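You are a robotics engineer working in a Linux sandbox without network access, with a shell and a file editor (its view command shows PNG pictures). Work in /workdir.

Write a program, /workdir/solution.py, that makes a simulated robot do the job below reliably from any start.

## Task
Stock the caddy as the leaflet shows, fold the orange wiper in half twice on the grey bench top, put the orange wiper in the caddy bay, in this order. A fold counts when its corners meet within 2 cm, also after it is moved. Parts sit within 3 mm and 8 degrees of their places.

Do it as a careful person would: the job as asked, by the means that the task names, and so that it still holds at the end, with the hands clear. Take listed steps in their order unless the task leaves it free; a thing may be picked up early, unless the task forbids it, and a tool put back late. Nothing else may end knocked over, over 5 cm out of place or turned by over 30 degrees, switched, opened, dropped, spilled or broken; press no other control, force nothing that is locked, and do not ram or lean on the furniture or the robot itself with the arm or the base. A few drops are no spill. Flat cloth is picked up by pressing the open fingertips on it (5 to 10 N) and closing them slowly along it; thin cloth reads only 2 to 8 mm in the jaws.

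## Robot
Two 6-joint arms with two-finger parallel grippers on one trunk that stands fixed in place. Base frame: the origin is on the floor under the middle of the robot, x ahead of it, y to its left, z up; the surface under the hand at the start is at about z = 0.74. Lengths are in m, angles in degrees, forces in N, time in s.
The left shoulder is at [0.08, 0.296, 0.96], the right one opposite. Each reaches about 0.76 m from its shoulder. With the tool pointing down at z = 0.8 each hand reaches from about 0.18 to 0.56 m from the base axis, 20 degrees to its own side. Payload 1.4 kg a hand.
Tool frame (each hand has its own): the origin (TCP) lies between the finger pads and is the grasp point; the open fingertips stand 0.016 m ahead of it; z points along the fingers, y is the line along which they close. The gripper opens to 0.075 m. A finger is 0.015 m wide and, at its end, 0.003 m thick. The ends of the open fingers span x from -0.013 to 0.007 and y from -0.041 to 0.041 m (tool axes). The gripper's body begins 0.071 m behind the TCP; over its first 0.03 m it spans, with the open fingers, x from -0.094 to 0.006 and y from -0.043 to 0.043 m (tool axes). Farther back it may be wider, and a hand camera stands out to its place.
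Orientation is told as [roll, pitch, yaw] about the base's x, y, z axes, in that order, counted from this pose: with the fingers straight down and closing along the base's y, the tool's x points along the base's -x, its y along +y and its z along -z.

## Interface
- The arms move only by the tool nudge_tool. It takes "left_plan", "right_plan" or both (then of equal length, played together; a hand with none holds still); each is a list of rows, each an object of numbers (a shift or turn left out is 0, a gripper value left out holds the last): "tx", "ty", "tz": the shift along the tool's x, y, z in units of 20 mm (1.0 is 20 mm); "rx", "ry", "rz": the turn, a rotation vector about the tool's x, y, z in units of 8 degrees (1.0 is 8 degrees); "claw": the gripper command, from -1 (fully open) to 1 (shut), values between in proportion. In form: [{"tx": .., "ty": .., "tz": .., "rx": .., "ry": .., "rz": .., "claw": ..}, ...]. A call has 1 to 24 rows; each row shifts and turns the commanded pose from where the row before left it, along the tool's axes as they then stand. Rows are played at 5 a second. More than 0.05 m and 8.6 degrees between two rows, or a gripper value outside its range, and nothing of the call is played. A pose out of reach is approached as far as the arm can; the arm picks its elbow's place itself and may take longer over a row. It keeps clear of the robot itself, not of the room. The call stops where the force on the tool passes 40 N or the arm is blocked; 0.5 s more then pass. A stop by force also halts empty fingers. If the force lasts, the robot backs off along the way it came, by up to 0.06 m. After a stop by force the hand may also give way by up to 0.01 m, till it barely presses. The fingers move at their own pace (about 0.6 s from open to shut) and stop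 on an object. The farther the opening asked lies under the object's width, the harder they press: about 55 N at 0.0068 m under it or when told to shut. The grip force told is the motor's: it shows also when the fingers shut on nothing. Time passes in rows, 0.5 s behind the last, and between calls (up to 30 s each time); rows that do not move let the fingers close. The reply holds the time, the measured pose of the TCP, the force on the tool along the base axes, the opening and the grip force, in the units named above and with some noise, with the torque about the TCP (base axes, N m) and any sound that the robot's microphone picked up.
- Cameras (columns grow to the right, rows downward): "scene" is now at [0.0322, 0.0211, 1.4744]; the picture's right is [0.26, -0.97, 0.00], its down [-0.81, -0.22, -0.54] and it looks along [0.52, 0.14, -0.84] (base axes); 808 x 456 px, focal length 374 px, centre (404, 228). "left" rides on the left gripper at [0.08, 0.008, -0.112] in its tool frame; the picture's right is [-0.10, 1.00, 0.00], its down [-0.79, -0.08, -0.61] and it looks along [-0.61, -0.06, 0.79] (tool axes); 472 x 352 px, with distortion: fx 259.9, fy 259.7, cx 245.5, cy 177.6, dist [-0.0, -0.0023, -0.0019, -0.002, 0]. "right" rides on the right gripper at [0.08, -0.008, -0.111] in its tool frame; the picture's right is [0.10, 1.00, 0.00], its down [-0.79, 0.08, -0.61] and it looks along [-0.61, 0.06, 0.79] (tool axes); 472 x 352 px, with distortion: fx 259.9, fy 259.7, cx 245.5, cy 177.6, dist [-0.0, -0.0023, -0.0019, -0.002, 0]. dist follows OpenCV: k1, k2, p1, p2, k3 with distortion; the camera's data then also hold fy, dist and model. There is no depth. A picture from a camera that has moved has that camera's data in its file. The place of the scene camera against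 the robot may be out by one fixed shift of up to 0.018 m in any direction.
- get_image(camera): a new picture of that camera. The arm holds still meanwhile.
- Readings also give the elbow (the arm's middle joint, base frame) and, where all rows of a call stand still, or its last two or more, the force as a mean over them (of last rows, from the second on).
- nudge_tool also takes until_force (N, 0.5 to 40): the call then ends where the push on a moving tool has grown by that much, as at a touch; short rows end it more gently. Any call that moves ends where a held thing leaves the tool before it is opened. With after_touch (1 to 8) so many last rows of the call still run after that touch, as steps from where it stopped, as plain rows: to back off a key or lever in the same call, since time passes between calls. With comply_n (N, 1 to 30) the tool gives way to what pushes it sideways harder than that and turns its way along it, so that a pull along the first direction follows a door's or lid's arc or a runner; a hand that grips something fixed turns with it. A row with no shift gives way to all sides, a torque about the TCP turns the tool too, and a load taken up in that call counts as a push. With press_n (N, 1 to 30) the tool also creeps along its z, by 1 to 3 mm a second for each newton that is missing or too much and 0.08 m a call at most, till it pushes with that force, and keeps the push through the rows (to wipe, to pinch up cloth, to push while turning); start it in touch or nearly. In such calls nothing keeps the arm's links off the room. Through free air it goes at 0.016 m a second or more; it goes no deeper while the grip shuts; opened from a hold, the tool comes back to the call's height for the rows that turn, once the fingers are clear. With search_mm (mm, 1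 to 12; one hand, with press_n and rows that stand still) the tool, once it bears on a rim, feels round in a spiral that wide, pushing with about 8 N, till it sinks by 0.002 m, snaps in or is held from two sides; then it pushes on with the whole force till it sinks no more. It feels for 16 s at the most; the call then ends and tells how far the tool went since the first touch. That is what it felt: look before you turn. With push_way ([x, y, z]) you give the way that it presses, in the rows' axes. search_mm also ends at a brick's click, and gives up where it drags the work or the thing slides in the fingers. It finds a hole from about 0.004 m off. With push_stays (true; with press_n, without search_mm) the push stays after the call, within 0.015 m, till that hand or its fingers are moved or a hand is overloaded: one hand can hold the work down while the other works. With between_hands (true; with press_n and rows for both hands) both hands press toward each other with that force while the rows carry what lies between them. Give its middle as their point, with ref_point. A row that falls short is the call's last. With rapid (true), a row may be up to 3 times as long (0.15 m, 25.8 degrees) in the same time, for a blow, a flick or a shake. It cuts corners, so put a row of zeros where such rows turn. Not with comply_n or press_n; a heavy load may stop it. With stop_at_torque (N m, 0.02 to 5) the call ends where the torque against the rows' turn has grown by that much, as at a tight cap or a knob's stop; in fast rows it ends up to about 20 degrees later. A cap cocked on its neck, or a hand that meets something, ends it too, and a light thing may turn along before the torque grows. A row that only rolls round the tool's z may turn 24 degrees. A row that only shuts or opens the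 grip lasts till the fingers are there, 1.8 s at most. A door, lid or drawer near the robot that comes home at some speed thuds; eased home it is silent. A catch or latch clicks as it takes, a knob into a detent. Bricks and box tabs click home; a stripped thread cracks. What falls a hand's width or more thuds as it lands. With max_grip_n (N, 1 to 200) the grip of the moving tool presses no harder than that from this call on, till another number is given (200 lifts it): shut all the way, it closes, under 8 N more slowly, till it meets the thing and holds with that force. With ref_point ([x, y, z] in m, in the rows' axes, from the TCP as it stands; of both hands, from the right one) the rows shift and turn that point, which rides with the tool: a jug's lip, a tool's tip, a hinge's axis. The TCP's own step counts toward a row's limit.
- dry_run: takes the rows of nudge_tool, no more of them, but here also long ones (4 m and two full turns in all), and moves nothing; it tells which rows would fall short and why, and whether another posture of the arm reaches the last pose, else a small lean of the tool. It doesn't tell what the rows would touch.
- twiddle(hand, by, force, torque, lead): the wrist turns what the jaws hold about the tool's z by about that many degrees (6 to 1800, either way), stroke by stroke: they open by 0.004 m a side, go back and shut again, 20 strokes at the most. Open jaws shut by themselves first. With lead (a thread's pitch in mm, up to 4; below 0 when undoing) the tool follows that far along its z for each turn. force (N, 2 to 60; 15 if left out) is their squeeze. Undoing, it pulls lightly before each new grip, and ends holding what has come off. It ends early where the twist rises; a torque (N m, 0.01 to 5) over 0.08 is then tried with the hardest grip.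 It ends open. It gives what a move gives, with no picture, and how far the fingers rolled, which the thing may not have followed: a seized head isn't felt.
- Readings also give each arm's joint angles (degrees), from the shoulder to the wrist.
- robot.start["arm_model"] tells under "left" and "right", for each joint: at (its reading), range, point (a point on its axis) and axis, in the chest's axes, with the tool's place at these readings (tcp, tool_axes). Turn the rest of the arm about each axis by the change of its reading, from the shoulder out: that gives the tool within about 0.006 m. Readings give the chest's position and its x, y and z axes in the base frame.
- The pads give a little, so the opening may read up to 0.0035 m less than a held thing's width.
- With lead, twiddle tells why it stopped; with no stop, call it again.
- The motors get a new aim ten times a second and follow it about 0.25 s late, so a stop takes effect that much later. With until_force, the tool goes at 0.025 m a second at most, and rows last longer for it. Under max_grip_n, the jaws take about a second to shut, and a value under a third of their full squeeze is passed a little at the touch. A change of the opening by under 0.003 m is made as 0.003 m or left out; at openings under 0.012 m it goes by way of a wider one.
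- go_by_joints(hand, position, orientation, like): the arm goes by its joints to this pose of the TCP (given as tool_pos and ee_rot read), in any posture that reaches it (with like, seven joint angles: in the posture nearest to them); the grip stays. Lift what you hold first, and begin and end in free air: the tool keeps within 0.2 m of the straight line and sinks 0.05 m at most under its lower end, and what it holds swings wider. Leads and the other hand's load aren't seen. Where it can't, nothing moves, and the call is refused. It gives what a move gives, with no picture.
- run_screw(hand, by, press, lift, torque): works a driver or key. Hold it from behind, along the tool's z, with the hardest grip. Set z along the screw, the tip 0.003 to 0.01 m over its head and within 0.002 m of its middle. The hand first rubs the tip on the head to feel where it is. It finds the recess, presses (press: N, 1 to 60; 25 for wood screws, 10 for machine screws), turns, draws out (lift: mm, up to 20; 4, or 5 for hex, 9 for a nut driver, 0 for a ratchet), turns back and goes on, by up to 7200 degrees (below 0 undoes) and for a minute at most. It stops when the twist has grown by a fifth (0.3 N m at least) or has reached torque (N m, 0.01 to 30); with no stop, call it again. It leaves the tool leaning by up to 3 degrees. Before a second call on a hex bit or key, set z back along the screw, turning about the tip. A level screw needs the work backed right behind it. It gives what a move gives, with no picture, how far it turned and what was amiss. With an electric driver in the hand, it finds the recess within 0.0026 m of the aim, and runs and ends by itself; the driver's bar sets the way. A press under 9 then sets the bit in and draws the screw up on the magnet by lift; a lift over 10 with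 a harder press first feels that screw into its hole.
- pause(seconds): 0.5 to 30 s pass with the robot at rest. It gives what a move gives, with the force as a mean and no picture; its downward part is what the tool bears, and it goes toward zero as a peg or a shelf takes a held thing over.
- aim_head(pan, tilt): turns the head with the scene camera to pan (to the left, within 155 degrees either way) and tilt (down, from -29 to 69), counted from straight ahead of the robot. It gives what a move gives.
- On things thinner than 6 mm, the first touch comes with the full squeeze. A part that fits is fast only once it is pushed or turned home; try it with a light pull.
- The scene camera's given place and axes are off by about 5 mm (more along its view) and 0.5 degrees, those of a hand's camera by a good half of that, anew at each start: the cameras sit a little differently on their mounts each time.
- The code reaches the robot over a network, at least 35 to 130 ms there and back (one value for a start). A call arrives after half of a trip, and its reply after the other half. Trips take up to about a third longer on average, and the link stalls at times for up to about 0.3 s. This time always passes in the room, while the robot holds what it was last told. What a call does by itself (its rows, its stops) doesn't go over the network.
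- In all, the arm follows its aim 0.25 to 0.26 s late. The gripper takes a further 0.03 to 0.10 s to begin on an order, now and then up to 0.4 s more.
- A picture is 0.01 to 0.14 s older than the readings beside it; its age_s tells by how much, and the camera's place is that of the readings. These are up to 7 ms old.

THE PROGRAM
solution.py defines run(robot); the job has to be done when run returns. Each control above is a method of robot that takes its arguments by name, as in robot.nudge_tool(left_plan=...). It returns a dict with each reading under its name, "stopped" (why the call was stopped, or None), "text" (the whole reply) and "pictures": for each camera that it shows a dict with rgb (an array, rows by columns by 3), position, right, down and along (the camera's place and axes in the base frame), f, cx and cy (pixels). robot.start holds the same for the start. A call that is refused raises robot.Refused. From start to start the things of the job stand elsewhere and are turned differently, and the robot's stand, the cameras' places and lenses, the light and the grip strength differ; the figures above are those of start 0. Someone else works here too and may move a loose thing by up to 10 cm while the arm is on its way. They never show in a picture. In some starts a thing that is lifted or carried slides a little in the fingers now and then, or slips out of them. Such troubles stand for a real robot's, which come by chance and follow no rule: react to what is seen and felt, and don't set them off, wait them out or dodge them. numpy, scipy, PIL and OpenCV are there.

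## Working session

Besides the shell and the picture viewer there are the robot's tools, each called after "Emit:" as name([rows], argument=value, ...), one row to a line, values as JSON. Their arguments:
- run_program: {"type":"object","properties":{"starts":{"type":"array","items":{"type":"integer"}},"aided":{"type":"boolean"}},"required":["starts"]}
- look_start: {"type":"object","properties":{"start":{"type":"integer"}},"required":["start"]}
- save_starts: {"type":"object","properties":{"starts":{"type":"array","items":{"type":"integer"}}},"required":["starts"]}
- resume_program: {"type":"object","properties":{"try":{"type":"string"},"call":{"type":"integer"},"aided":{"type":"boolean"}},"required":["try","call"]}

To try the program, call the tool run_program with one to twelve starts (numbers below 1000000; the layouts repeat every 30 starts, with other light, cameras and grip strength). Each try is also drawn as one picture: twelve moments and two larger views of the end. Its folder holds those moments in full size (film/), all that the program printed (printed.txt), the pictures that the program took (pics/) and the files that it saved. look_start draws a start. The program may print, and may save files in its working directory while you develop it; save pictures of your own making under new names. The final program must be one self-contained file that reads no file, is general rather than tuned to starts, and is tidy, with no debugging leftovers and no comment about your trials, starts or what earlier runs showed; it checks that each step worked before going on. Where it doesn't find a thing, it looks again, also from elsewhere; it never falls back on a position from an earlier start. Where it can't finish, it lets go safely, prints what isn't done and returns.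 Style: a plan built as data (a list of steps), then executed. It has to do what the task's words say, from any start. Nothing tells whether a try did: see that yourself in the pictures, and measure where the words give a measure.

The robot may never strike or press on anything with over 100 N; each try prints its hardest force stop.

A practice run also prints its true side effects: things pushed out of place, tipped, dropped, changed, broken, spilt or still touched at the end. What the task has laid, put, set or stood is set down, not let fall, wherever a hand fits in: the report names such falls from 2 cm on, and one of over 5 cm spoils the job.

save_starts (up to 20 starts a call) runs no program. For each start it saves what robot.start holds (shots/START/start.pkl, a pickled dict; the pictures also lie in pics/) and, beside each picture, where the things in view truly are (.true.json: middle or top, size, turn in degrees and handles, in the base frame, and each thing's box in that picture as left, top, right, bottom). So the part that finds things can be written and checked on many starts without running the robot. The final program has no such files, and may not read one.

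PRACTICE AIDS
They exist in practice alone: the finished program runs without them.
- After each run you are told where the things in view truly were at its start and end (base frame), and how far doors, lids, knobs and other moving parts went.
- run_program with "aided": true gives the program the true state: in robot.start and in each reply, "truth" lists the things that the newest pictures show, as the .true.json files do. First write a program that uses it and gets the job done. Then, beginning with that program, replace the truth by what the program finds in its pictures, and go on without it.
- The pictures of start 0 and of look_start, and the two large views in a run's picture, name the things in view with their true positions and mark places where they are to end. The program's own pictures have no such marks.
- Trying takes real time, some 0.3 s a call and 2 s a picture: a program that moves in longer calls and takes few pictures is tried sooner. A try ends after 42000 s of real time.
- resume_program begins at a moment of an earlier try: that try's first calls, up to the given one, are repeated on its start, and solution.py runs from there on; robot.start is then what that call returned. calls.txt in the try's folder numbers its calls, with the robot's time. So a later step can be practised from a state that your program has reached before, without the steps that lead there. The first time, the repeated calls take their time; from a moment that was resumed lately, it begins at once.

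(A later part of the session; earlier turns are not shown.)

```bash
cd /workdir; find . -iname "*notes*" -not -path "./runs/*" | head; find . -name "*.md" | head; cat dev/src/64_spreading.py; cat dev/B.sh; cat dev/plan.py; cat dev/X.py; cat dev/e10.py
```

```text
# ---------------------------------------------------------------- spreading the wiper out

SIDE_GAP = 0.04
TIP_DEPTH = 0.019
DIAGONAL = WIPER_SIDE * np.sqrt(2)
# Ways of fingertips that lay cloth out, from hanging free to lying: the distance to go and the height, in lengths of the cloth.
LONG_WAY = [(1.22, 1.1), (1.02, 0.93), (0.79, 0.78), (0.53, 0.53), (0.27, 0.27)]


def working_corner(room):
    """Where the near left corner of the wiper is to lie: beside the caddy, in reach of both hands."""
    return np.array([max(room.front + 0.015, 0.275), min(room.caddy[1, 3] - CADDY_HALF[1] - SIDE_GAP, 0), WIPER_Z])


def pleats_near(room, outline, tip, inset=0.011):
    """For some directions the pleat nearest to a tip that has both fingertips on the cloth."""
    places = Chart(tip - 0.1, tip + 0.1, 0.002).points(WIPER_Z).reshape(-1, 3)
    places[:, 0] = np.maximum(places[:, 0], max(room.front + 0.012, 0.262))
    pinches = []
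    for way in level(outline.inward_at(tip) + np.arange(-75, 90, 30)):
        draw = way * PLEAT_OPENING / 2
        inside = np.minimum(*(WIPER_CHART.read(outline.depth, places + side * draw) for side in (-1, 1)))
        costs = np.linalg.norm(places - tip, axis=1) + 5 * np.maximum(inset - inside, 0)
        pinches.append(Pinch(places[costs.argmin()], way, drift=draw, cost=costs.min() / 0.01))
    return pinches


def gathers_near(room, outline, tip):
    """For some directions the pinch that stands astride a tip and pushes its edges together."""
    offsets = outline.points[np.linalg.norm(outline.points - tip, axis=1) < 0.03] - tip
    pinches = []
    for turn, facing in product((0, -15, 15, -30, 30), (1, -1)):
        ahead, across = level(outline.inward_at(tip) + turn + np.array([0, 90]))
        depth = TIP_DEPTH - 0.004 * facing
        sides = offsets[offsets @ ahead < depth + 0.002] @ across
        place = at_height(tip + (depth - 0.008) * ahead + across * (sides.min() + sides.max()) / 2, BENCH_Z)
        pinches.append(Pinch(place, across, max(np.ptp(sides), 0.02) + 0.016, 0.008 * ahead, facing * ahead,
                             (turn / 12) ** 2, weight=4.5))
    return pinches


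def take_tips(rig, room, outline, wanted, pinches_near):
    """Pinch tips of the outline where a look from close by shows them; tells the heading of the cloth from each hand's own."""
    idle = next((arm.balls for hand, arm in rig.arms.items() if hand not in wanted), None)
    pinches = {hand: pinches_near(room, outline, tip) for hand, tip in wanted.items()}
    holds = choose_holds(room, pinches, idle)
    hover_over(rig, room, holds, 0.06)
    for hand, tip in wanted.items():
        closer = Outline(rig.look(hand), holds[hand].pinch.place)
        near = np.linalg.norm(closer.points - tip, axis=1) < 0.035
        if not near.any():
            raise Trouble("the wiper is not where it was")
        nearest = np.flatnonzero(near)[(closer.points[near] @ level(outline.inward_at(tip))).argmin()]
        dbg('closer', hand, tip[:2], np.round(1e3 * (closer.points[nearest] - tip)[:2]), closer.sure[nearest])  #dbg
        if closer.sure[nearest] and pinches_near is gathers_near:
            pinches[hand] = gathers_near(room, closer, closer.points[nearest])
        elif closer.sure[nearest]:
            pinches[hand] = [pinch.moved(pose_of(closer.points[nearest] - tip)) for pinch in pinches[hand]]
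        pinches[hand] = [replace(pinch, facing=level(holds[hand].heading)) for pinch in pinches[hand]
                         if pinch.facing is None or pinch.facing @ level(holds[hand].heading) > 0]
    holds = choose_holds(room, pinches, idle)
    hover_over(rig, room, holds, 0.03)
    close_on(rig, holds)
    return {hand: outline.inward_at(tip) - holds[hand].heading for hand, tip in wanted.items()}


def take_one_ply(rig, room, hand, heading, choices):
    """Pinch the tip that points toward a heading; again and in other ways while that takes no ply or several."""
    for left, pinches_near in reversed(list(enumerate(reversed(choices)))):
        outline = Outline(rig.look("scene"))
        try:
            twists = take_tips(rig, room, outline, {hand: outline.farthest(heading)}, pinches_near)
            if rig.arms[hand].opening < ONE_PLY or not left:
                return twists
        except Trouble:
            if not left:
                raise
        let_go(rig, room, [hand])


def track_to(end, heading, length, way):
    return np.array([at_height(end - length * back * level(heading), WIPER_Z + length * up) for back, up in way] + [end])


def stretch(rig):
    """Draw the hands apart until the cloth between them is taut."""
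    gain = 1
    while gain > 0.011 and span_of(rig) < DIAGONAL - 0.03:
        before = span_of(rig)
        rig.shift({"right": 0.022 * level(-90)}, step=0.012)
        gain = span_of(rig) - before
        dbg('stretch', round(before, 3), round(gain, 3), [arm.force[1] for arm in rig.arms.values()], [arm.opening for arm in rig.arms.values()])  #dbg


def lay_out(rig, room, twists, end, heading, length):
    """Lift held cloth of a length until it hangs free and draw it out toward a heading, with the hands turned to let it trail.

    The left hand, or else the right one, comes down at the end; two hands keep the cloth taut between them.
    """
    track, both = track_to(end, heading, length, LONG_WAY), len(twists) == 2
    track[0, 2] = max(track[0, 2], WIPER_Z + 0.31)
    aside, axes = {"left": 0 * UP, "right": both * span_of(rig) * level(-90)}, {}
    for hand, twist in twists.items():
        radials = heading_of(track + aside[hand] - arm_root(hand))
        trail, most = heading + 180 + 45 * both * SIDE[hand] * np.cos(np.radians(heading)), 100 - np.ptp(radials) / 2
        axes[hand] = tool_axes(radials.mean() + np.clip(wrapped(trail - twist - radials.mean()), -most, most), 0)
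    carry_wiper(rig, room, {hand: track[0] + aside[hand] for hand in twists}, axes)
    if both:
        stretch(rig)
        aside["right"] = (span_of(rig) - 0.004) * level(-90)
    rig.look('scene'); W('hanging')  #dbg
    lead_wiper(rig, room, {hand: track[1:] + aside[hand] for hand in twists}, axes)


def unfold(rig, room, heading):
    """Open the cloth corner by corner: what trails behind when it is drawn out is one of its own corners."""
    start, length = working_corner(room) + 0.015 * UP, DIAGONAL - TIP_DEPTH
    for count in range(5):
        twists = take_one_ply(rig, room, "right", heading, (gathers_near, pleats_near))
        lay_out(rig, room, twists, start + [0.12, -0.07 - length, 0], -90, length - 0.02)
        offsets = Outline(rig.look("scene")).points - tips(rig)["right"]
        trailing = offsets[np.linalg.norm(offsets, axis=1).argmax()]
        heading = heading_of(trailing)
        dbg('# drawn', np.linalg.norm(trailing)); W('drawn')  #dbg
        if np.linalg.norm(trailing) > length - 0.055 - 0.015 * count:
            break
        let_go(rig, room)
    else:
        raise Trouble("the wiper does not fall open")
    twists |= take_one_ply(rig, room, "left", heading, (gathers_near, pleats_near))
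    lay_out(rig, room, twists, start + [0.02, -0.03, 0], 180, DIAGONAL / 2)
    let_go(rig, room, ["right"])
    rig.look('scene'); dbg('# triangle'); W('triangle')  #dbg
    twists |= take_one_ply(rig, room, "right", 0, [partial(pleats_near, inset=inset) for inset in (0.02, 0.04, 0.011)])
    lay_out(rig, room, twists, working_corner(room) + [0.29, -0.02, 0.02], 0, 0.255)
    let_go(rig, room)
    room.trailed = 180


def tip_cost(room, corner):
    """How little a tip of the outline promises to be one of the cloth's own corners."""
    return corner.blunt / 0.01 + abs(corner.angle - 90) / 20 + 0.03 / corner.lengths.min() + 5 * (corner.point[0] < room.front)


def fetch_back(rig, room, outline):
    """Take cloth that lies on the caddy, or where its tips cannot be had, to the free part of the bench."""
    places = outline.middle + np.r_[np.zeros((1, 3)), 0.04 * level(np.arange(0, 360, 60))] + 0.006 * UP
    pleats = [Pinch(place, level(heading), cost=1e3 * np.sum((place - outline.middle) ** 2))
              for place in places[WIPER_CHART.read(outline.depth, places) > 0.015] for heading in range(0, 180, 30)]
    holds = choose_holds(room, {"right": pleats}, rig.arms["left"].balls)
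    hover_over(rig, room, holds, 0.05)
    close_on(rig, holds)
    lay_out(rig, room, {"right": 90 - holds["right"].heading}, working_corner(room) + [0.12, -0.3, 0.015], -90, 0.22)
    let_go(rig, room)


def spread_wiper(rig, room, outline):
    """One go at getting the cloth flat, by the means that its outline and the goes so far suggest."""
    park(rig, room)
    room.trailed = None
    clean, goes = near_hem(outline, 0.03), room.goes
    near = clean or Hem({hand: outline.farthest(180 - 50 * side) for hand, side in SIDE.items()})
    is_open = outline.area > 0.62 * WIPER_SIDE**2 and near.length > 0.19 and (len(goes) < 5 or "unfold" in goes[-5:])
    holds = is_open and hem_holds(room, near, partial(edge_gathers, inset=0 if clean else 0.008))
    if outline.middle[1] > room.caddy[1, 3] - CADDY_HALF[1] or not holds and goes[-4:] == ["unfold"] * 4:
        goes.append("fetch")
        fetch_back(rig, room, outline)
    elif not goes and lies_halved(rig, room, outline, 0.045):
        goes.append("reopen")
        reopen(rig, room, outline)
    elif holds and clean and goes[-2:] != ["draw back"] * 2:
        goes.append("draw back")
        draw_back(rig, room, near, holds)
    elif holds:
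        goes.append("turn over")
        turn_over(rig, room, near, holds)
    else:
        best = min(outline.corners, key=lambda corner: tip_cost(room, corner), default=None)
        goes.append("unfold")
        unfold(rig, room, heading_of(best.point - outline.middle) if goes[:-1] and best else -125)
#!/bin/bash
# B.sh template 'args' [start] [lib]
cd /workdir/dev; (cat ${4:-loop.py}; sed "s/ARGS/$2/" $1) > cur.py; python3 build.py cur.py ${3:-25}
real_run=run
def layout_of(robot):
    return _CAL.get(start_sig(robot),{}).get('start')
def run(robot):
    n=layout_of(robot); parts,_D.until=ARGS
    with suppress(TimeUp):
        if n is None: _D.until+=100; return real_run(robot)
        rig,caddy=dev_setup(robot); plan=make_plan()
        if n in parts: room=replace(find_room(rig.look('scene'),rig.arms),caddy=caddy)
        else: room=dev_room(caddy,rig.arms); plan=plan[-7:]
        while True:
            dbg('DONE',execute(plan,rig,room)); plan=plan[-7:]
"""X.py template 'args' RUN call : build an experiment for a resume; IDS are worked out from the log"""
import sys,re,subprocess,numpy as np
t,a,run,call=sys.argv[1:5]; ids=[1,2,3,0]
import os
log=f"../runs/{os.environ.get('FROM',run)}/log.txt"; call=os.environ.get("AT",call)
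for l in open(log):
    m=re.match(r'\[\d+s c(\d+) t[\d.]+\] wiper flat (\[\[.*?\]\])',l)
    if m and int(m[1])<=int(call):
        c=np.array(eval(m[2])); near=np.argsort(c[:,0])[:2]; far=np.argsort(c[:,0])[2:]; nl,nr=sorted(near,key=lambda k:-c[k,1]); fl,fr=sorted(far,key=lambda k:-c[k,1]); ids=[int(k) for k in (fl,nl,nr,fr)]
open('cur.py','w').write(open(t).read().replace('ARGS',a).replace('IDS',str(ids)))
subprocess.run(['python3','build.py','cur.py',run.split('start')[1]])
def run(robot):
    first,ids=ARGS
    rig,caddy=dev_setup(robot,False); rig.look('scene'); room=dev_room(caddy,rig.arms); _D.ids=ids; _D.tag='start'
    dbg('DONE',execute([replace(s,tries=1,back_to=None,vital=False) for s in make_plan()[-first:]],rig,room))
```

```bash
cd /workdir/dev; cat dbg.py; ls ../runs | tail -20
```

```text
# ---- dev only
import pickle as _pk, time as _time, os as _os
np.set_printoptions(precision=4, suppress=True, linewidth=200)
class _D: n=0; t0=_time.time(); truth={}; calls=0; time=0; on=True; last=None; tag=''
def dbg(*a):
    if _D.on: print(f'[{_time.time()-_D.t0:.0f}s c{_D.calls} t{_D.time}]',*a,file=open('log.txt','a'))
    else: print(*a)
def dbg_move(rig,hand,reply,options):
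    arm=rig.arms[hand]
    print(f'c{_D.calls} t{reply["time"]}',hand,'at',arm.point,'off',np.round((arm.read[:3,3]-pose_at(hand,arm.aim)[:3,3])*1e3,1),np.round(arm.angles-arm.aim,2),'F',arm.force,'open',arm.opening,options,reply['stopped'],
          [l for l in reply['text'].split('\n') if not l.startswith(('left_','right_','time:','chest','head pan')) and 'joints allow' not in l],file=open('moves.txt','a'))
def dbg_view(rig,camera,view):
    view.n=_D.n; d=dict(vars(view)); d['rgb']=np.clip(np.round(view.rgb),0,255).astype(np.uint8)
    view.n=_D.n
    _pk.dump(dict(view=d,cam=camera,truth=_D.truth,calls=_D.calls),open(f'v{_D.n:03d}_{camera}.pkl','wb')); _D.n+=1
def dbg_save(name,**k):
    if _D.on: _pk.dump(k,open(f's{_D.n:03d}_{name}.pkl','wb'))
def dbg_img(name,im):
    if _D.on: cv2.imwrite(f'i{_D.n:03d}_{name}.png',np.clip(im,0,255).astype(np.uint8)[...,::-1])
class Rec:
    def __init__(s,r):
        s._r=r; s.start=r.start; s.Refused=r.Refused; s._t(r.start)
    def _t(s,rep):
        _D.last=rep; _D.time=rep.get('time',_D.time)
        _D.truth={**_D.truth,**{t['name']:t for t in rep.get('truth') or []}}
    def __getattr__(s,n):
        def f(**k):
            rep=getattr(s._r,n)(**k); _D.calls+=1; s._t(rep); return rep
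        return f
def load_view(f):
    d=_pk.load(open(f,'rb')); v=View.__new__(View); v.arms_in_view=[]; vars(v).update(d['view']); v.rgb=v.rgb.astype(np.float32); v.truth=d['truth']; v.cam=d['cam']; v.calls=d['calls']; v.n=f[-14:]
    if int(f.split('/')[-2].split('_')[0])<=136 and v.tool is not None: v.pose=shifted(v.pose,-0.001*UP); v.tool=shifted(v.tool,-0.001*UP)
    return v
def start_sig(robot):
    p=robot.start['pictures']; return tuple(np.round(np.r_[p['scene']['position'],robot.start['head pan, tilt']],3).tolist())
def dev_setup(robot,park=True):
    rig=Rig(robot); sig=start_sig(robot) if {'left','scene'}<=set(robot.start.get('pictures',{})) else None
    if park:
        rig.swing({h:park_pose(h) for h in SIDE}); rig.take(robot.aim_head(pan=0,tilt=57))
    if sig in _CAL or (sig is None and _USE):
        c=_CAL[sig or _USE]
        for h,a in rig.arms.items(): a.errors,a.camera_error=map(np.array,c['arms'][h])
        rig.scene_error=np.array(c['scene']); caddy=np.array(c['caddy'])
    else:
        view=rig.look('scene'); seen=find_caddy(view)
        caddy=calibrate(rig,find_room(view,rig.arms))
        rig.scene_error=fit_scene_camera(view,caddy,seen)
    dbg_save('cal',sig=sig,caddy=caddy,arms={h:(a.errors,a.camera_error) for h,a in rig.arms.items()},scene=rig.scene_error)
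    _D.caddy=caddy
    return rig,caddy
def mine(points): return np.array(points)
def W(tag=''):
    if 'orange wiper' not in _D.truth: return
    w=_D.truth['orange wiper']; c=mine(w['own_corners']); tag=='_' or dbg('wiper',tag,np.round(c,3).tolist(),w['lies_open'],w['top_z'],'sides',np.round(np.linalg.norm(c-np.roll(c,1,0),axis=1),3)); return c
def dev_room(caddy,arms=None):
    cx,cy=caddy[:2,3]
    lx,ly=_D.truth['leaflet']['centre'][:2] if 'leaflet' in _D.truth else (cx+0.35,cy-0.08)
    return Room(arms or {h:Arm(h) for h in SIDE},caddy,cx-0.19,cy+0.385,pose_of([lx,ly,BENCH_Z])@turn_about_z(_D.truth['leaflet']['yaw']+90 if 'leaflet' in _D.truth else 0)@small_motion([-0.097,0,0,0,np.radians(LEAFLET_LEAN),0]),{**{k:Part(k,at_height(carry(caddy,k.socket),BAY_Z)) for k in KINDS},**{k.name:Part(k,at_height(_D.truth[k.name]['centre'],BENCH_Z)) for k in KINDS if k.name in _D.truth}})
def FE(tag):
    c=W(tag)
    if c is None: return
    d=lambda i,j:np.linalg.norm(c[i]-c[j]); dbg(tag,'fold1 err',np.round(min([d(0,1),d(2,3)],[d(0,3),d(1,2)],key=max),4),'all',round(max(d(i,j) for i in range(4) for j in range(i)),4))
def survey(rig,tag):
    o=Outline(rig.look('scene')); dbg('#',tag,round(o.area,4)); dbg('tips',[(np.round(c.point[:2],3).tolist(),round(c.angle),c.lengths.tolist(),round(float(c.blunt),3)) for c in o.corners]); FE('# '+tag); return o
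def SE(tag):
    c=W(tag)
    if c is None: return
    pairs=min([(0,1),(3,2)],[(0,3),(1,2)],key=lambda ps:max(np.linalg.norm(c[i]-c[j]) for i,j in ps))
    u=unit(at_height(c[list(pairs[0])].mean(0)-c[list(pairs[1])].mean(0),0)); u*=np.sign(u[0]); w=np.cross(u,UP)
    dbg('strip errors (along, out)',[(np.round(c[i,:2],3).tolist(),np.round(1e3*np.array([(c[i]-c[j])@u,(c[i]-c[j])@w,c[i,2]-c[j,2]])).tolist()) for i,j in pairs])

def true_of(room,kind):
    t=_D.truth.get(kind.name); c=_D.truth.get('care caddy')
    if not t or not c: return None
    M=getattr(_D,'M',None)
    if M is None: M=_D.M=_D.caddy@np.linalg.inv(caddy_pose(*c['centre'][:2],c['yaw']+90))
    return carry(M,t['centre']),t['tilt']
def dbg_part(tag,view,room,part,*a):
    t=true_of(room,part.kind)
    dbg(tag,getattr(view,'n',''),part.kind.name,np.round(a,2),*(() if t is None else ('err',np.round(1e3*(part.middle-t[0]),1),'tilt',round(part.tilt,1),t[1])))

def dbg_sink(tag,rig,room,seat):
    a=rig.arms['left']; p=room.held.moved(a.pose); t=true_of(room,seat.kind); fw=unit(np.cross(UP,a.pose[:3,1]))*-1; R=np.array([fw,np.cross(UP,fw),UP])
    dbg(tag,seat.kind.name[:6],'est',np.round(1e3*R@(p.foot-seat.foot),1),*(() if t is None else ('true',np.round(1e3*R@(t[0]-seat.kind.seat(_D.caddy).middle),1),'tilt',t[1])),'F',np.round(R@a.force,1),'lean',round(np.degrees(np.arccos(-a.pose[2,2]))))
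def order_corners(c):
    """ids of the true corners: L1 L2 R2 R1, from the flat cloth"""
    near=np.argsort(c[:,0])[:2]; far=np.argsort(c[:,0])[2:]; nl,nr=sorted(near,key=lambda k:-c[k,1]); fl,fr=sorted(far,key=lambda k:-c[k,1]); _D.ids=[fl,nl,nr,fr]
def fmt(p): return '('+','.join(f'{1e3*x:.0f}' for x in p)+')'
def ST(tag):
    c=W('_')
    if c is None or not hasattr(_D,'ids'): return
    c=c[_D.ids]
    if np.linalg.norm(c[0]-c[3])>0.2: dbg('ST',tag,'L',fmt(c[1]-c[0]),'R',fmt(c[2]-c[3]))
    else: dbg('ST',tag,*[fmt(p) for p in c[1:]-c[0]],'all',round(1e3*pdist(c).max()))
def dbg_plies(hem,seen,corners,misses,worst,room):
    c=W('_'); n=_D.n-len(seen); tops={h:s[0] for h,s in seen.items()}; z=tops['left'][2]
    txt={h:f'{h[0]}:{"TIP" if corners[h] is not tops[h] else ""} miss {fmt(misses[h][:2])} tip {fmt((seen[h][1]-tops[h])[:2])}' for h in tops}
    if c is None or not hasattr(_D,'ids'): dbg('PLIES',n,round(1e3*worst),*txt.values()); return
    c=c[_D.ids]; T={'left':c[1],'right':c[2]} if len(tops)==2 else {'left':c[3]}; L={'left':c[0],'right':c[3]}
    dbg('PLIES',n,*[txt[h]+f' toperr {fmt((tops[h]-T[h])[:2])} lowerr {h in room.lowest and fmt((room.lowest[h]-L[h])[:2])}' for h in tops]); ST('look')
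    if len(tops)==2: dbg_save('plies',hem={h:at_height(p,z) for h,p in hem.corners.items()},lower=L,top=T,all=c,z=z,views={h:n+k for k,h in enumerate(tops)})
    else: dbg_save('stack',view=n,all=c,corner=hem.corners['left'],ways=np.array([hem.inward,hem.along]),top=tops['left'],tip=seen['left'][1],low=room.lowest.get('left'))
def dbg_behind(view,places):
    c=W('_'); dbg('BEHIND',view.n,round(float(view.sample(view.project(places), wiper_cover(view)).mean()),2),'' if c is None or not hasattr(_D,'ids') else np.round(1e3*(c[_D.ids,2]-BENCH_Z)))
def dbg_flat():
    c=W('flat')
    if c is not None: order_corners(c)
def dbg_survey(o):
    dbg('#',_D.tag,round(o.area,4),'view',_D.n-1); FE('# '+_D.tag)
    if _D.tag!='spread': ST(_D.tag)
def dbg_trouble(e):
    import traceback
    dbg('TROUBLE',_D.tag,e)
    if not isinstance(e,Trouble): dbg('CRASH',traceback.format_exc())
_TAGS={'spread the wiper out':'spread','fold the wiper in half':'fold1','match the corners of the first fold':'align','fold the wiper in half again':'fold2','match the corners of the second fold':'tidy','put the wiper into the bay':'stow','match the corners in the bay':'bay'}
from scipy.spatial.distance import pdist
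class TimeUp(Exception): pass
def dbg_step(step,rig,room):
    _D.tag=_TAGS.get(step.name,step.name.replace('put the ','').replace(' into its socket','').replace(' ','_'))
    if _D.time>getattr(_D,'until',1e9) and (_D.tag=='spread' or _D.time>_D.until+250): raise TimeUp()
def dbg_result(step,room,ok):
    dbg('RESULT',room.goes[-1].replace(' ','') if _D.tag=='spread' and room.goes else _D.tag,ok)
196_start22
196_start24
196_start25
196_start26
196_start27
196_start28
196_start29
196_start3
197_start0
197_start1
197_start2
197_start22
197_start25
197_start26
197_start3
197_start4
197_start5
197_start6
197_start7
197_start8
```

```bash
cd /workdir/dev; cat src/00_head.py | sed -n 1,113p; cat st2.py; python3 st2.py 197 fold2 | cut -c1-260; python3 st2.py 197 stow | cut -c1-260
```

```text
"""Stock the press care caddy, fold the orange wiper twice and lay it in the caddy's bay.

Lengths are in metres and angles in degrees unless a name says otherwise. A pose is a
4 x 4 matrix in the base frame. The arms' readings are some degrees off, so the program
first fits their errors to pictures of the caddy's deck and then works in corrected poses.
"""

from collections import Counter
from collections.abc import Callable
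from contextlib import suppress
from dataclasses import dataclass, field, replace
from functools import cached_property, lru_cache, partial
from itertools import permutations, product, repeat

import cv2
import numpy as np
from scipy import ndimage
from scipy.optimize import least_squares
from scipy.spatial.distance import cdist
from scipy.spatial.transform import Rotation

BENCH_Z, HEAD_TILT = 0.74, 57
UP = np.array([0.0, 0.0, 1.0])


class Trouble(Exception):
    """A step could not be done."""


class Spoilt(Trouble):
    """A step could not be done, and it is no use to repeat it without those before it."""


# ---------------------------------------------------------------- poses


def pose_of(point, axes=np.eye(3)):
    pose = np.eye(4)
    pose[:3, :3], pose[:3, 3] = axes, point
    return pose


def small_motion(six):
    """The pose given by a shift and a rotation vector in radians."""
    return pose_of(six[:3], Rotation.from_rotvec(six[3:6]).as_matrix())


def turn_about_z(angle):
    return small_motion([0, 0, 0, 0, 0, np.radians(angle)])


def six_of(pose):
    return np.r_[pose[:3, 3], Rotation.from_matrix(pose[:3, :3]).as_rotvec()]


def between(start, end):
    """The end pose as seen from the start pose."""
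    return np.linalg.solve(start, end)


def carry(pose, points):
    return np.asarray(points) @ pose[:3, :3].T + pose[:3, 3]


def shifted(pose, by):
    return pose_of(pose[:3, 3] + by, pose[:3, :3])


def blend(start, end, share):
    turn = Rotation.from_matrix(start[:3, :3].T @ end[:3, :3]).as_rotvec()
    axes = start[:3, :3] @ Rotation.from_rotvec(turn * share).as_matrix()
    return pose_of(start[:3, 3] + share * (end[:3, 3] - start[:3, 3]), axes)


def gap(start, end):
    """Distance and angle between two poses."""
    six = six_of(between(start, end))
    return np.linalg.norm(six[:3]), np.degrees(np.linalg.norm(six[3:]))


def unit(vector):
    vector = np.asarray(vector, float)
    return vector / np.maximum(np.linalg.norm(vector, axis=-1, keepdims=True), 1e-12)


def level(heading):
    """The level unit vector with this heading."""
    angle = np.radians(heading)
    return np.stack([np.cos(angle), np.sin(angle), 0 * angle], -1)


def heading_of(vector):
    return np.degrees(np.arctan2(vector[..., 1], vector[..., 0]))


def wrapped(angle):
    return (angle + 180) % 360 - 180


def at_height(point, z):
    return np.array([point[0], point[1], z])


def tool_axes(heading, lean, roll=0.0):
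    """Axes of a tool whose fingers lean from straight down toward a heading."""
    angles = np.stack(np.broadcast_arrays(roll, -np.asarray(lean), heading), -1)
    return Rotation.from_euler("xyz", angles, degrees=True).as_matrix() * [-1, 1, -1]


def tool_pose(point, heading, lean, roll=0.0):
    return pose_of(point, tool_axes(heading, lean, roll))


import sys,re,glob
for R in sorted(glob.glob(f'../runs/{sys.argv[1]}_*')):
    buf=[]
    for l in open(R+'/log.txt'):
        m=re.match(r'\[\d+s c(\d+) t([\d.]+)\] (.*)',l)
        if not m: continue
        x=m[3]
        if x.startswith('ST '): buf.append(x[3:].replace(' all ',' ='))
        if x.startswith('closed ['): buf.append('o'+x[8:-1])
        if x.startswith('BEHIND'): buf.append('v'+x[7:])
        if x.startswith('RESULT'):
            if x.split()[1]==sys.argv[2]:
                st=[b for b in buf if b.startswith('stage')]
                print(R[17:],' | '.join(b for b in buf if not b.startswith('stage') or b is st[0]))
            buf=[]
0 taking L (-4,-6,4) R (1,4,6) | o0.0027 | v112 0.0 [ 1.  5. 46. 33.] | down (-6,-3,7) (3,-8,21) (11,-35,25) =44 | fold2 (-6,-3,4) (1,-6,6) (3,-29,30) =42
0 taking L (-2,-9,7) R (-8,8,6) | o0.0035 | v173 0.0 [ 1.  8. 57. 22.] | down (0,-5,8) (2,-1,40) (17,-31,19) =40 | fold2 (-1,-4,3) (1,14,4) (13,-24,27) =46
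2 taking L (-5,-6,9) R (1,12,-1) | o0.0036 | v113 0.2 [ 2. 11. 40. 25.] | down (-3,-4,10) (1,-11,27) (16,-36,36) =53 | fold2 (-4,-2,6) (-42,-21,-2) (-54,-29,-2) =61
2 taking L (-15,-9,3) R (9,12,7) | o0.0027 | v229 0.0 [11. 13. 23. 40.] | down (-10,-11,8) (-16,-26,3) (22,-25,32) =48 | fold2 (-10,-9,7) (-17,-27,4) (-1,1,11) =33
22 taking L (0,-9,2) R (-4,7,15) | o0.0034 | v122 0.0 [ 5.  7. 61. 43.] | down (-13,-17,-2) (15,1,28) (14,-26,33) =45 | fold2 (-14,-18,-1) (20,18,0) (-6,-15,24) =50
22 taking L (3,-3,8) R (-2,8,6) | o0.003 | v200 0.0 [ 1.  8. 53. 22.] | down (4,-5,6) (-2,-6,32) (13,-36,24) =45 | fold2 (3,-5,1) (-1,-4,26) (-2,-20,28) =34
26 taking L (0,-5,3) R (4,6,1) | o0.0026 | v107 0.0 [ 1.  4. 36. 25.] | down (-1,-3,5) (17,-11,21) (24,-34,28) =50 | fold2 (-1,-3,4) (14,-3,6) (11,-16,19) =27
26 taking L (-4,-8,5) R (5,14,2) | o0.0031 | v194 0.0 [ 6. 11. 46. 42.] | down (-5,-9,5) (16,-20,33) (10,-21,23) =42 | fold2 (-5,-8,3) (13,-6,20) (6,-13,9) =25
3 taking L (3,-9,1) R (2,7,2) | o0.0024 | v165 0.0 [ 5.  6. 48. 39.] | down (0,-5,6) (13,-24,34) (6,-20,18) =44 | fold2 (-1,-5,6) (9,8,8) (2,-18,17) =28
4 taking L (9,-5,20) R (-1,13,1) | o0.0035 | v220 0.0 [ 1. 20. 44. 32.] | down (7,-4,19) (4,-3,26) (21,-24,32) =45 | fold2 (4,4,12) (-2,0,11) (9,-5,23) =25
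5 taking L (-3,-6,12) R (3,19,19) | o0.0021 | v186 0.0 [ 1. 12. 51. 44.] | down (-4,-6,14) (13,-5,23) (15,-17,34) =41 | fold2 (-7,-4,4) (5,-2,3) (4,-9,19) =21
6 taking L (-7,-6,1) R (-2,10,0) | o0.003 | v134 0.0 [ 1.  2. 64. 38.] | down (-6,-5,1) (16,-3,51) (11,-23,35) =55 | fold2 (-5,-5,1) (-1,16,5) (1,4,13) =22
8 taking L (-2,-11,19) R (-8,43,4) | o0.0023 | v139 0.0 [ 1. 20. 21. 24.] | down (-8,-6,12) (1,-13,19) (24,-40,24) =52 | fold2 (-8,-6,11) (-2,-5,8) (11,-26,26) =38
0 taking (-7,-2,1) (-3,0,3) (-4,-3,19) =20 | o0.0037 | v123 0.0 [19. 25. 37. 52.] | closed (-7,-3,6) (-10,-9,18) (-15,-6,33) =37 | stage (-47,-26,5) (-43,-20,20) (-45,-15,39) =61 | down (-45,-33,-9) (-39,-22,3) (-42,-10,15) =57 | stow (-59,-41,-1) (-55,-31,-1)
0 taking (-3,-4,10) (-6,-27,3) (23,3,16) =44 | o0.0075 | v190 0.0 [25. 37. 25. 43.] | closed (-14,3,12) (-41,-9,0) (-7,6,18) =42 | stage (-8,1,15) (-37,-12,4) (-2,4,19) =41 | down (-11,8,15) (-43,-10,13) (-5,12,16) =46 | stow (-12,2,13) (-19,-17,0) (-14,0,21) 
22 taking (-4,-3,0) (-7,-1,14) (-6,-5,25) =26 | o0.0034 | v211 0.0 [22. 28. 35. 54.] | closed (-16,-3,6) (-18,12,13) (-27,4,32) =42 | stage (-9,-1,1) (-9,13,13) (-21,-4,27) =34 | down (-6,-1,0) (-12,12,0) (-26,4,16) =31 | stow (-5,-3,5) (-24,0,15) (-26,-9,17) 
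26 taking (-2,-2,4) (8,-4,6) (-1,-26,17) =31 | o0.006 | v118 0.0 [19. 27. 32. 30.] | closed (-11,1,8) (-1,-6,13) (-36,-17,11) =41 | stage (22,18,0) (24,29,22) (-11,15,9) =44 | down (21,18,0) (15,29,5) (-21,9,1) =43 | stow (14,25,0) (-1,34,7) (-26,6,10) =45
26 taking (2,-41,1) (19,-2,10) (32,-36,23) =53 | o0.0068 | v215 0.0 [ 5. 39. 33. 75.] | closed (-20,-9,34) (7,2,28) (15,-32,70) =78 | stage (-19,-15,31) (6,1,28) (16,-32,70) =79 | down (-16,-8,14) (11,6,9) (14,-15,56) =60 | stow (-29,-10,9) (-7,10,9) (0,-14,37
4 taking (1,0,14) (-13,-23,11) (11,5,13) =37 | o0.0068 | v233 0.0 [19. 31. 40. 44.] | closed (-5,-5,12) (-28,-8,21) (-4,-10,25) =36 | stage (0,2,29) (-28,-11,42) (-2,-6,40) =52 | down (-6,-4,11) (-32,-6,31) (-8,-7,21) =45 | stow (-7,10,7) (-28,1,1) (-12,-1,10)
5 taking (-6,0,9) (16,3,8) (45,-19,12) =55 | o0.0046 | v208 0.0 [16. 25. 23. 72.] | closed (-1,6,9) (-5,4,7) (7,-25,56) =62 | stage (0,5,15) (-5,2,9) (12,-34,52) =63 | down (1,7,12) (-13,-3,7) (8,-14,52) =54 | stow (-9,9,1) (-11,1,3) (5,-11,33) =40
8 taking (-8,-6,11) (-2,-5,8) (11,-26,26) =38 | o0.0073 | v148 0.0 [14. 36. 46. 53.] | closed (-20,2,22) (-23,-1,32) (-17,-38,39) =57 | stage (-18,-7,17) (-18,-7,23) (-8,-43,35) =56 | down (-19,5,23) (-26,3,28) (-13,-20,52) =57 | stow (-15,1,5) (-14,-1,6) (-8,
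```

```bash
cd /workdir/dev; cat full.py; cat zoom.py; grep -n "wiper" ../shots/0/pics/*scene*.true.json | head -3; python3 - <<'E'
import json,glob
f=glob.glob('/workdir/shots/0/pics/*scene*.true.json')[0]
d=json.load(open(f))
for t in (d if isinstance(d,list) else d.get('things',d)):
    if 'wiper' in str(t) or 'bay' in str(t) or 'caddy' in str(t): print(t)
E
nproc; which gcc cc g++ clang; python3 -c "import numba" 
```

```text
import sys,glob,pickle,numpy as np,cv2
from lib import *
# full.py cols scale RUN:n,n : whole pictures upright with true corners
cols=int(sys.argv[1]); S=float(sys.argv[2]); ims=[]
for a in sys.argv[3:]:
    R,ns=a.split(':'); fs=sorted(glob.glob(f'../runs/{R}v*.pkl' if R.endswith('/') else f'../runs/{R}/v*.pkl'))
    for n in ns.split(','):
        if int(n)>=len(fs): continue
        n=max(min(int(n),len(fs)-1),-len(fs)); v=load_view(fs[int(n)]); im=v.rgb; w=v.truth.get('orange wiper'); c=v.project(np.array(w['own_corners'])) if w else []
        if v.cam=='scene':
            m=v.project(np.array(w['centre'])).astype(int); im=cv2.resize(cv2.getRectSubPix(im,(236,176),tuple(map(float,m))),(472,352),interpolation=cv2.INTER_CUBIC); c=(c-m+[118,88])*2
        else: im=im[::-1,::-1]; c=np.array([471,351])-c if w else []
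        im=cv2.resize(np.ascontiguousarray(im),None,fx=S,fy=S,interpolation=cv2.INTER_CUBIC); im=np.clip(im*1.2,0,255).astype(np.uint8)[...,::-1].copy(); cv2.putText(im,fs[int(n)].split('/')[-1][:-4],(2,14),0,0.5,(0,255,0))
        for k,p in enumerate(c): cv2.circle(im,tuple(int(x*S) for x in p),2,[(255,0,0),(0,255,0),(255,255,0),(255,0,255)][k],-1)
        ims.append(im)
while len(ims)%cols: ims.append(ims[0]*0)
cv2.imwrite('../view/v.png',np.vstack([np.hstack(ims[i:i+cols]) for i in range(0,len(ims),cols)]))
"""zoom.py cols RUN:n,n : hand pictures cropped round the true corners"""
import sys,glob
from lib import *
ims=[]
for a in sys.argv[2:]:
    R,ns=a.split(':'); fs=sorted(glob.glob(f'../runs/{R}/v*.pkl'))
    for n in ns.split(','):
        v=load_view(fs[int(n)]); c=v.project(np.array(v.truth['orange wiper']['own_corners'])); m=c.mean(0); S=2.6
        im=cv2.resize(cv2.getRectSubPix(v.rgb,(144,120),tuple(map(float,m)))[::-1,::-1],None,fx=S,fy=S,interpolation=cv2.INTER_CUBIC); im=np.clip(im*1.25,0,255).astype(np.uint8)[...,::-1].copy()
        for k,p in enumerate((m-c+[72,60])*S): cv2.circle(im,tuple(int(x) for x in p),2,[(255,0,0),(0,255,0),(255,255,0),(255,0,255)][k],-1)
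        cv2.putText(im,f'{R}:{n}',(2,14),0,0.5,(0,255,0)); ims.append(im)
n=int(sys.argv[1]); ims+=[ims[0]*0]*(-len(ims)%n)
cv2.imwrite('../view/v.png',np.vstack([np.hstack(ims[k:k+n]) for k in range(0,len(ims),n)]))
1:{"time_s": 0.0, "things": [{"name": "spirit bottle", "centre": [0.304, 0.44, 0.778], "size": [0.028, 0.028, 0.075], "yaw": 89.0, "tilt": 0, "foot_top_z": [0.74, 0.815], "box": [227, 244, 251, 270]}, {"name": "grease pot", "centre": [0.709, 0.355, 0.764], "size": [0.029, 0.029, 0.049], "yaw": -65.0, "tilt": 0, "foot_top_z": [0.74, 0.789], "box": [337, 124, 350, 145]}, {"name": "polish bottle", "centre": [0.298, 0.344, 0.774], "size": [0.026, 0.026, 0.069], "yaw": 88.0, "tilt": 0, "foot_top_z": [0.74, 0.809], "box": [271, 259, 290, 283]}, {"name": "swab tube", "centre": [0.407, 0.429, 0.78], "size": [0.023, 0.023, 0.08], "yaw": 78.0, "tilt": 0, "foot_top_z": [0.74, 0.82], "box": [253, 202, 275, 230]}, {"name": "brass brush", "centre": [0.587, 0.288, 0.781], "size": [0.02, 0.02, 0.082], "yaw": -69.0, "tilt": 0, "foot_top_z": [0.74, 0.822]}, {"name": "go gauge", "centre": [0.465, 0.403, 0.773], "size": [0.016, 0.016, 0.065], "yaw": -94.0, "tilt": 0, "foot_top_z": [0.74, 0.805]}, {"name": "loupe", "centre": [0.537, 0.34, 0.761], "size": [0.024, 0.024, 0.042], "yaw": -34.0, "tilt": 0, "foot_top_z": [0.74, 0.782]}, {"name": "no-go gauge", "centre": [0.393, 0.343, 0.773], "size": [0.016, 0.016, 0.065], "yaw": -64.0, "tilt": 0, "foot_top_z": [0.74, 0.805], "box": [294, 224, 306, 243]}, {"name": "bristle brush", "centre": [0.352, 0.333, 0.781], "size": [0.02, 0.02, 0.082], "yaw": -68.0, "tilt": 0, "foot_top_z": [0.74, 0.822], "box": [286, 234, 303, 260]}, {"name": "orange wiper", "centre": [0.424, -0.151, 0.764], "corners": [[0.476, -0.223, 0.751], [0.371, -0.069, 0.741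], [0.333, -0.107, 0.75], [0.429, -0.251, 0.747]], "top_z": 0.809, "own_corners": [[0.425, -0.152, 0.741], [0.429, -0.251, 0.747], [0.478, -0.137, 0.753], [0.371, -0.069, 0.741]], "lies_open": 0.18, "box": [486, 252, 574, 314]}, {"name": "grey bench top", "top": [0.598, -0.06, 0.74], "size": [1.18, 0.68], "yaw": -90.0}, {"name": "caddy bay", "top": [0.398, 0.155, 0.744], "size": [0.192, 0.192], "yaw": -90.0}, {"name": "care caddy", "centre": [0.448, 0.155, 0.752], "size": [0.2, 0.3, 0.024], "yaw": -90.0, "tilt": 0, "foot_top_z": [0.74, 0.764], "box": [322, 174, 446, 311]}]}
{'name': 'orange wiper', 'centre': [0.424, -0.151, 0.764], 'corners': [[0.476, -0.223, 0.751], [0.371, -0.069, 0.741], [0.333, -0.107, 0.75], [0.429, -0.251, 0.747]], 'top_z': 0.809, 'own_corners': [[0.425, -0.152, 0.741], [0.429, -0.251, 0.747], [0.478, -0.137, 0.753], [0.371, -0.069, 0.741]], 'lies_open': 0.18, 'box': [486, 252, 574, 314]}
{'name': 'caddy bay', 'top': [0.398, 0.155, 0.744], 'size': [0.192, 0.192], 'yaw': -90.0}
{'name': 'care caddy', 'centre': [0.448, 0.155, 0.752], 'size': [0.2, 0.3, 0.024], 'yaw': -90.0, 'tilt': 0, 'foot_top_z': [0.74, 0.764], 'box': [322, 174, 446, 311]}
2which: no gcc in (/usr/local/sbin:/usr/local/bin:/usr/sbin:/usr/bin:/sbin:/bin)
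which: no cc in (/usr/local/sbin:/usr/local/bin:/usr/sbin:/usr/bin:/sbin:/bin)
which: no g++ in (/usr/local/sbin:/usr/local/bin:/usr/sbin:/usr/bin:/sbin:/bin)
which: no clang in (/usr/local/sbin:/usr/local/bin:/usr/sbin:/usr/bin:/sbin:/bin)
Traceback (most recent call last):
  File "<string>", line 1, in <module>
    import numba
ModuleNotFoundError: No module named 'numba'
```

```bash
cd /workdir/dev; python3 full.py 3 1.0 197_start26:106,107,108,109,110,111,112,113,114
```

```text
(no output)
```

View /workdir/view/v.png

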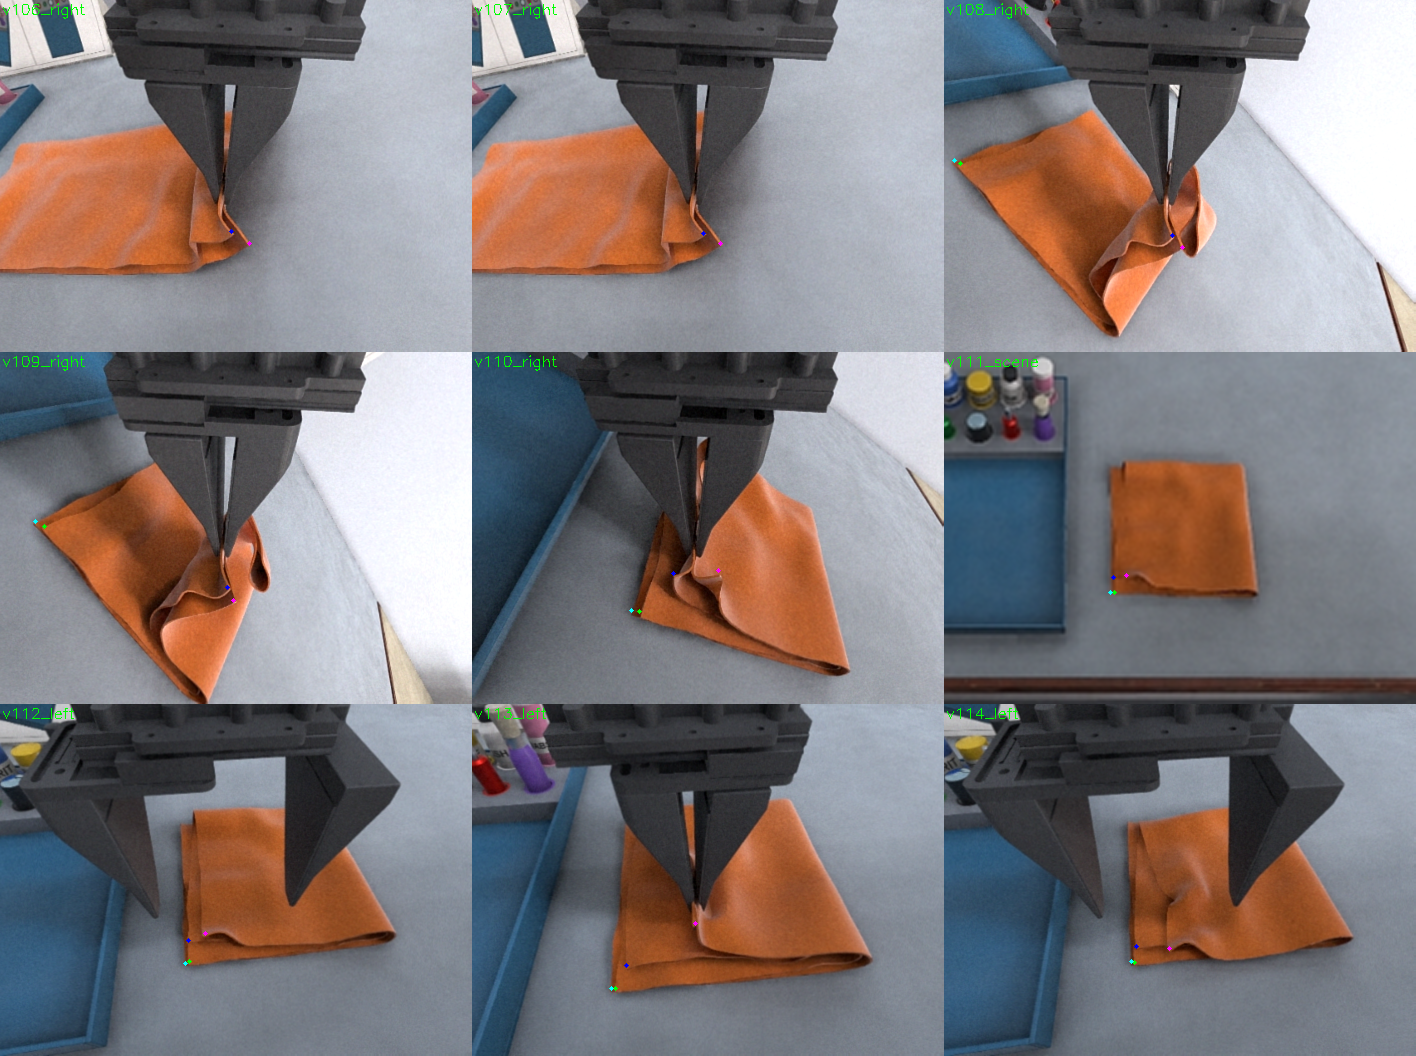

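```bash
cd /workdir/dev; ls ../runs/197_start0 | grep -v "^v[0-9]\|^s[0-9]" ; ls ../runs | wc -l; cat > hist.py <<'E'
import glob,re,collections,os
rows=collections.defaultdict(lambda: collections.defaultdict(list))
for R in sorted(glob.glob('../runs/*_start*')):
    f=R+'/log.txt'
    if not os.path.exists(f): continue
    n=R.split('/')[-1][:3]; last=None
    for l in open(f):
        m=re.search(r'\] #? ?(\S+).* fold1 err .* all ([\d.]+)',l)
        if m:
            v=round(float(m[2])*1e3)
            if v<120 and m[1] not in('spread','start','unfold'): rows[n][m[1]].append(f'{last}>{v}' if last and last<120 and m[1]!='fold2' else str(v))
            last=v
for n,d in rows.items(): print(n,' | '.join(f'{k}: '+' '.join(v[:14]) for k,v in d.items())[:330])
E
python3 hist.py; ls -la --time-style=+%d_%H:%M old_66*.py | awk '{print $6,$7}' | sort | tr '\n' ';'
```

```text
calls.txt
film
film.png
log.txt
moves.txt
pics
printed.txt
solution.py
387
076 placed: 34 | opened: 34>36 | square: 36>37
078 placed: 40 43>42 | opened: 40>40 42>44 | square: 40>43
093 placed: 95 | opened: 95>95 | square: 95>96
095 placed: 56 | opened: 56>55 | square: 55>55
097 opened: 34 | out: 34>36 | square: 36>36
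099 square: 24
100 square: 28
101 square: 22
104 square: 22 | stowed: 22>20
108 down: 44 | fold2: 37 | hanging: 37>29 | stow: 29>40
115 down: 72 | fold2: 74 | hanging: 74>78 | stow: 78>77
116 down: 39 | fold2: 27 | hanging: 27>38 | stow: 38>35
119 down: 44 | fold2: 40 | stow: 91
120 down: 43 59 69 63 50 | fold2: 25 38 59 40 44 | hanging: 38>38 40>10 | stow: 38>42 59>31 64 10>8 57
123 hanging: 40>48 | even: 48>38
127 down: 68 | fold2: 46
128 fold2: 82
132 hanging: 98 | down: 98>85 103 | fold2: 84 | stow: 103>108
134 down: 55 50>49 | fold2: 45 | hanging: 45>50 | stow: 49>50
135 down: 46 100 | fold2: 26 | stow: 100>115
137 down: 42 29 90 42 42 | fold2: 40 18 23 25 | stow: 90>91
139 laid: 70 | down: 70>71 | fold2: 71
140 down: 56 57>41 | fold2: 33 | hanging: 33>57 | stow: 41>40
143 down: 37 23>28 56 44>24 | fold2: 30 45 | hanging: 30>23 45>44 | stow: 28>25 24>36
145 down: 40 44>41 | fold2: 34 | tidy: 34>14 | hanging: 14>44 | stow: 41>42
147 fold2: 59 39 38 33 37 30 37 30 69 | tidy: 59>58 39>34 38>54 33>47 37>37 30>20 37>43 30>48 69>58 | stow: 34>63 54>44 47>52 37>53 20>32 43>60 48>26 58>44 | bay: 63>37 44>30 52>52 32>45 26>40
149 f: 57 | s: 57>63
150 f: 22
151 f: 50
152 x: 14>11 11>12 12>20 20>22
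153 x: 14>14
154 x: 30
155 x: 26
156 fold2: 15
157 x: 15
158 stow: 15 15>20
159 stow: 15>22
161 stow: 15>27
162 stow: 15>20
163 stow: 15>41
164 stow: 15>12
165 stow: 15 15>28
166 stow: 15>102
167 fold2: 35
168 fold2: 30 26 35 98 34 20 35 63 | stow: 30>40 35>35 34>34
169 fold2: 16 15 | stow: 15>11 11>11
170 fold2: 32 29 15 12 25 18 20 19 29 28 35 35 32 30 | stow: 12>29 29>14 18>30 30>33 19>24 24>18 28>34 34>26 35>29 29>30 30>39 39>32 28>57 57>52
172 stow: 15>14 14>26
174 stow: 19>37
175 stow: 18>86
176 stow: 18>68
177 stow: 18>30 30>27
180 stow: 19>20 20>19
181 stow: 15>18 18>32
182 stow: 19>14
183 stow: 18>28
184 stow: 18>22
185 stow: 15>38
186 stow: 15 15>40 40>32
187 stow: 19 19>33 33>42
188 stow: 15 15>27 27>27 27>30
189 stow: 18 18>23 23>30 30>29
193 flat: 21 21>95
194 fold2: 18 | tidy: 18>15 | stow: 15>15 | bay: 15>15
197 fold2: 42 46 61 33 50 34 27 25 28 25 21 22 38 | tidy: 42>20 46>44 33>37 50>57 57>57 34>26 27>31 25>53 53>53 95 25>37 21>54 54>54 22>40 | stow: 20>72 44>28 26>32 31>45 53>40 37>28 54>40 38>41 | bay: 72>82 82>75 28>54 32>50 45>54 54>31 40>62 28>34 40>84 84>96 41>46 46>50
01_12:32 old_66.py;01_14:23 old_66b.py;01_21:11 old_66_folding.py;01_21:32 old_66c.py;01_21:37 old_66d.py;01_22:13 old_66e.py;01_22:51 old_66f.py;01_23:26 old_66g.py;02_02:40 old_66h.py;02_03:48 old_66i.py;02_04:25 old_66j.py;02_04:46 old_66k.py;02_05:08 old_66l.py;02_05:16 old_66m.py;02_10:45 old_66n.py;02_11:06 old_66o.py;02_11:26 old_66p.py;02_21:51 old_66q.py;03_00:05 old_66r.py;03_01:47 old_66s.py;
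```

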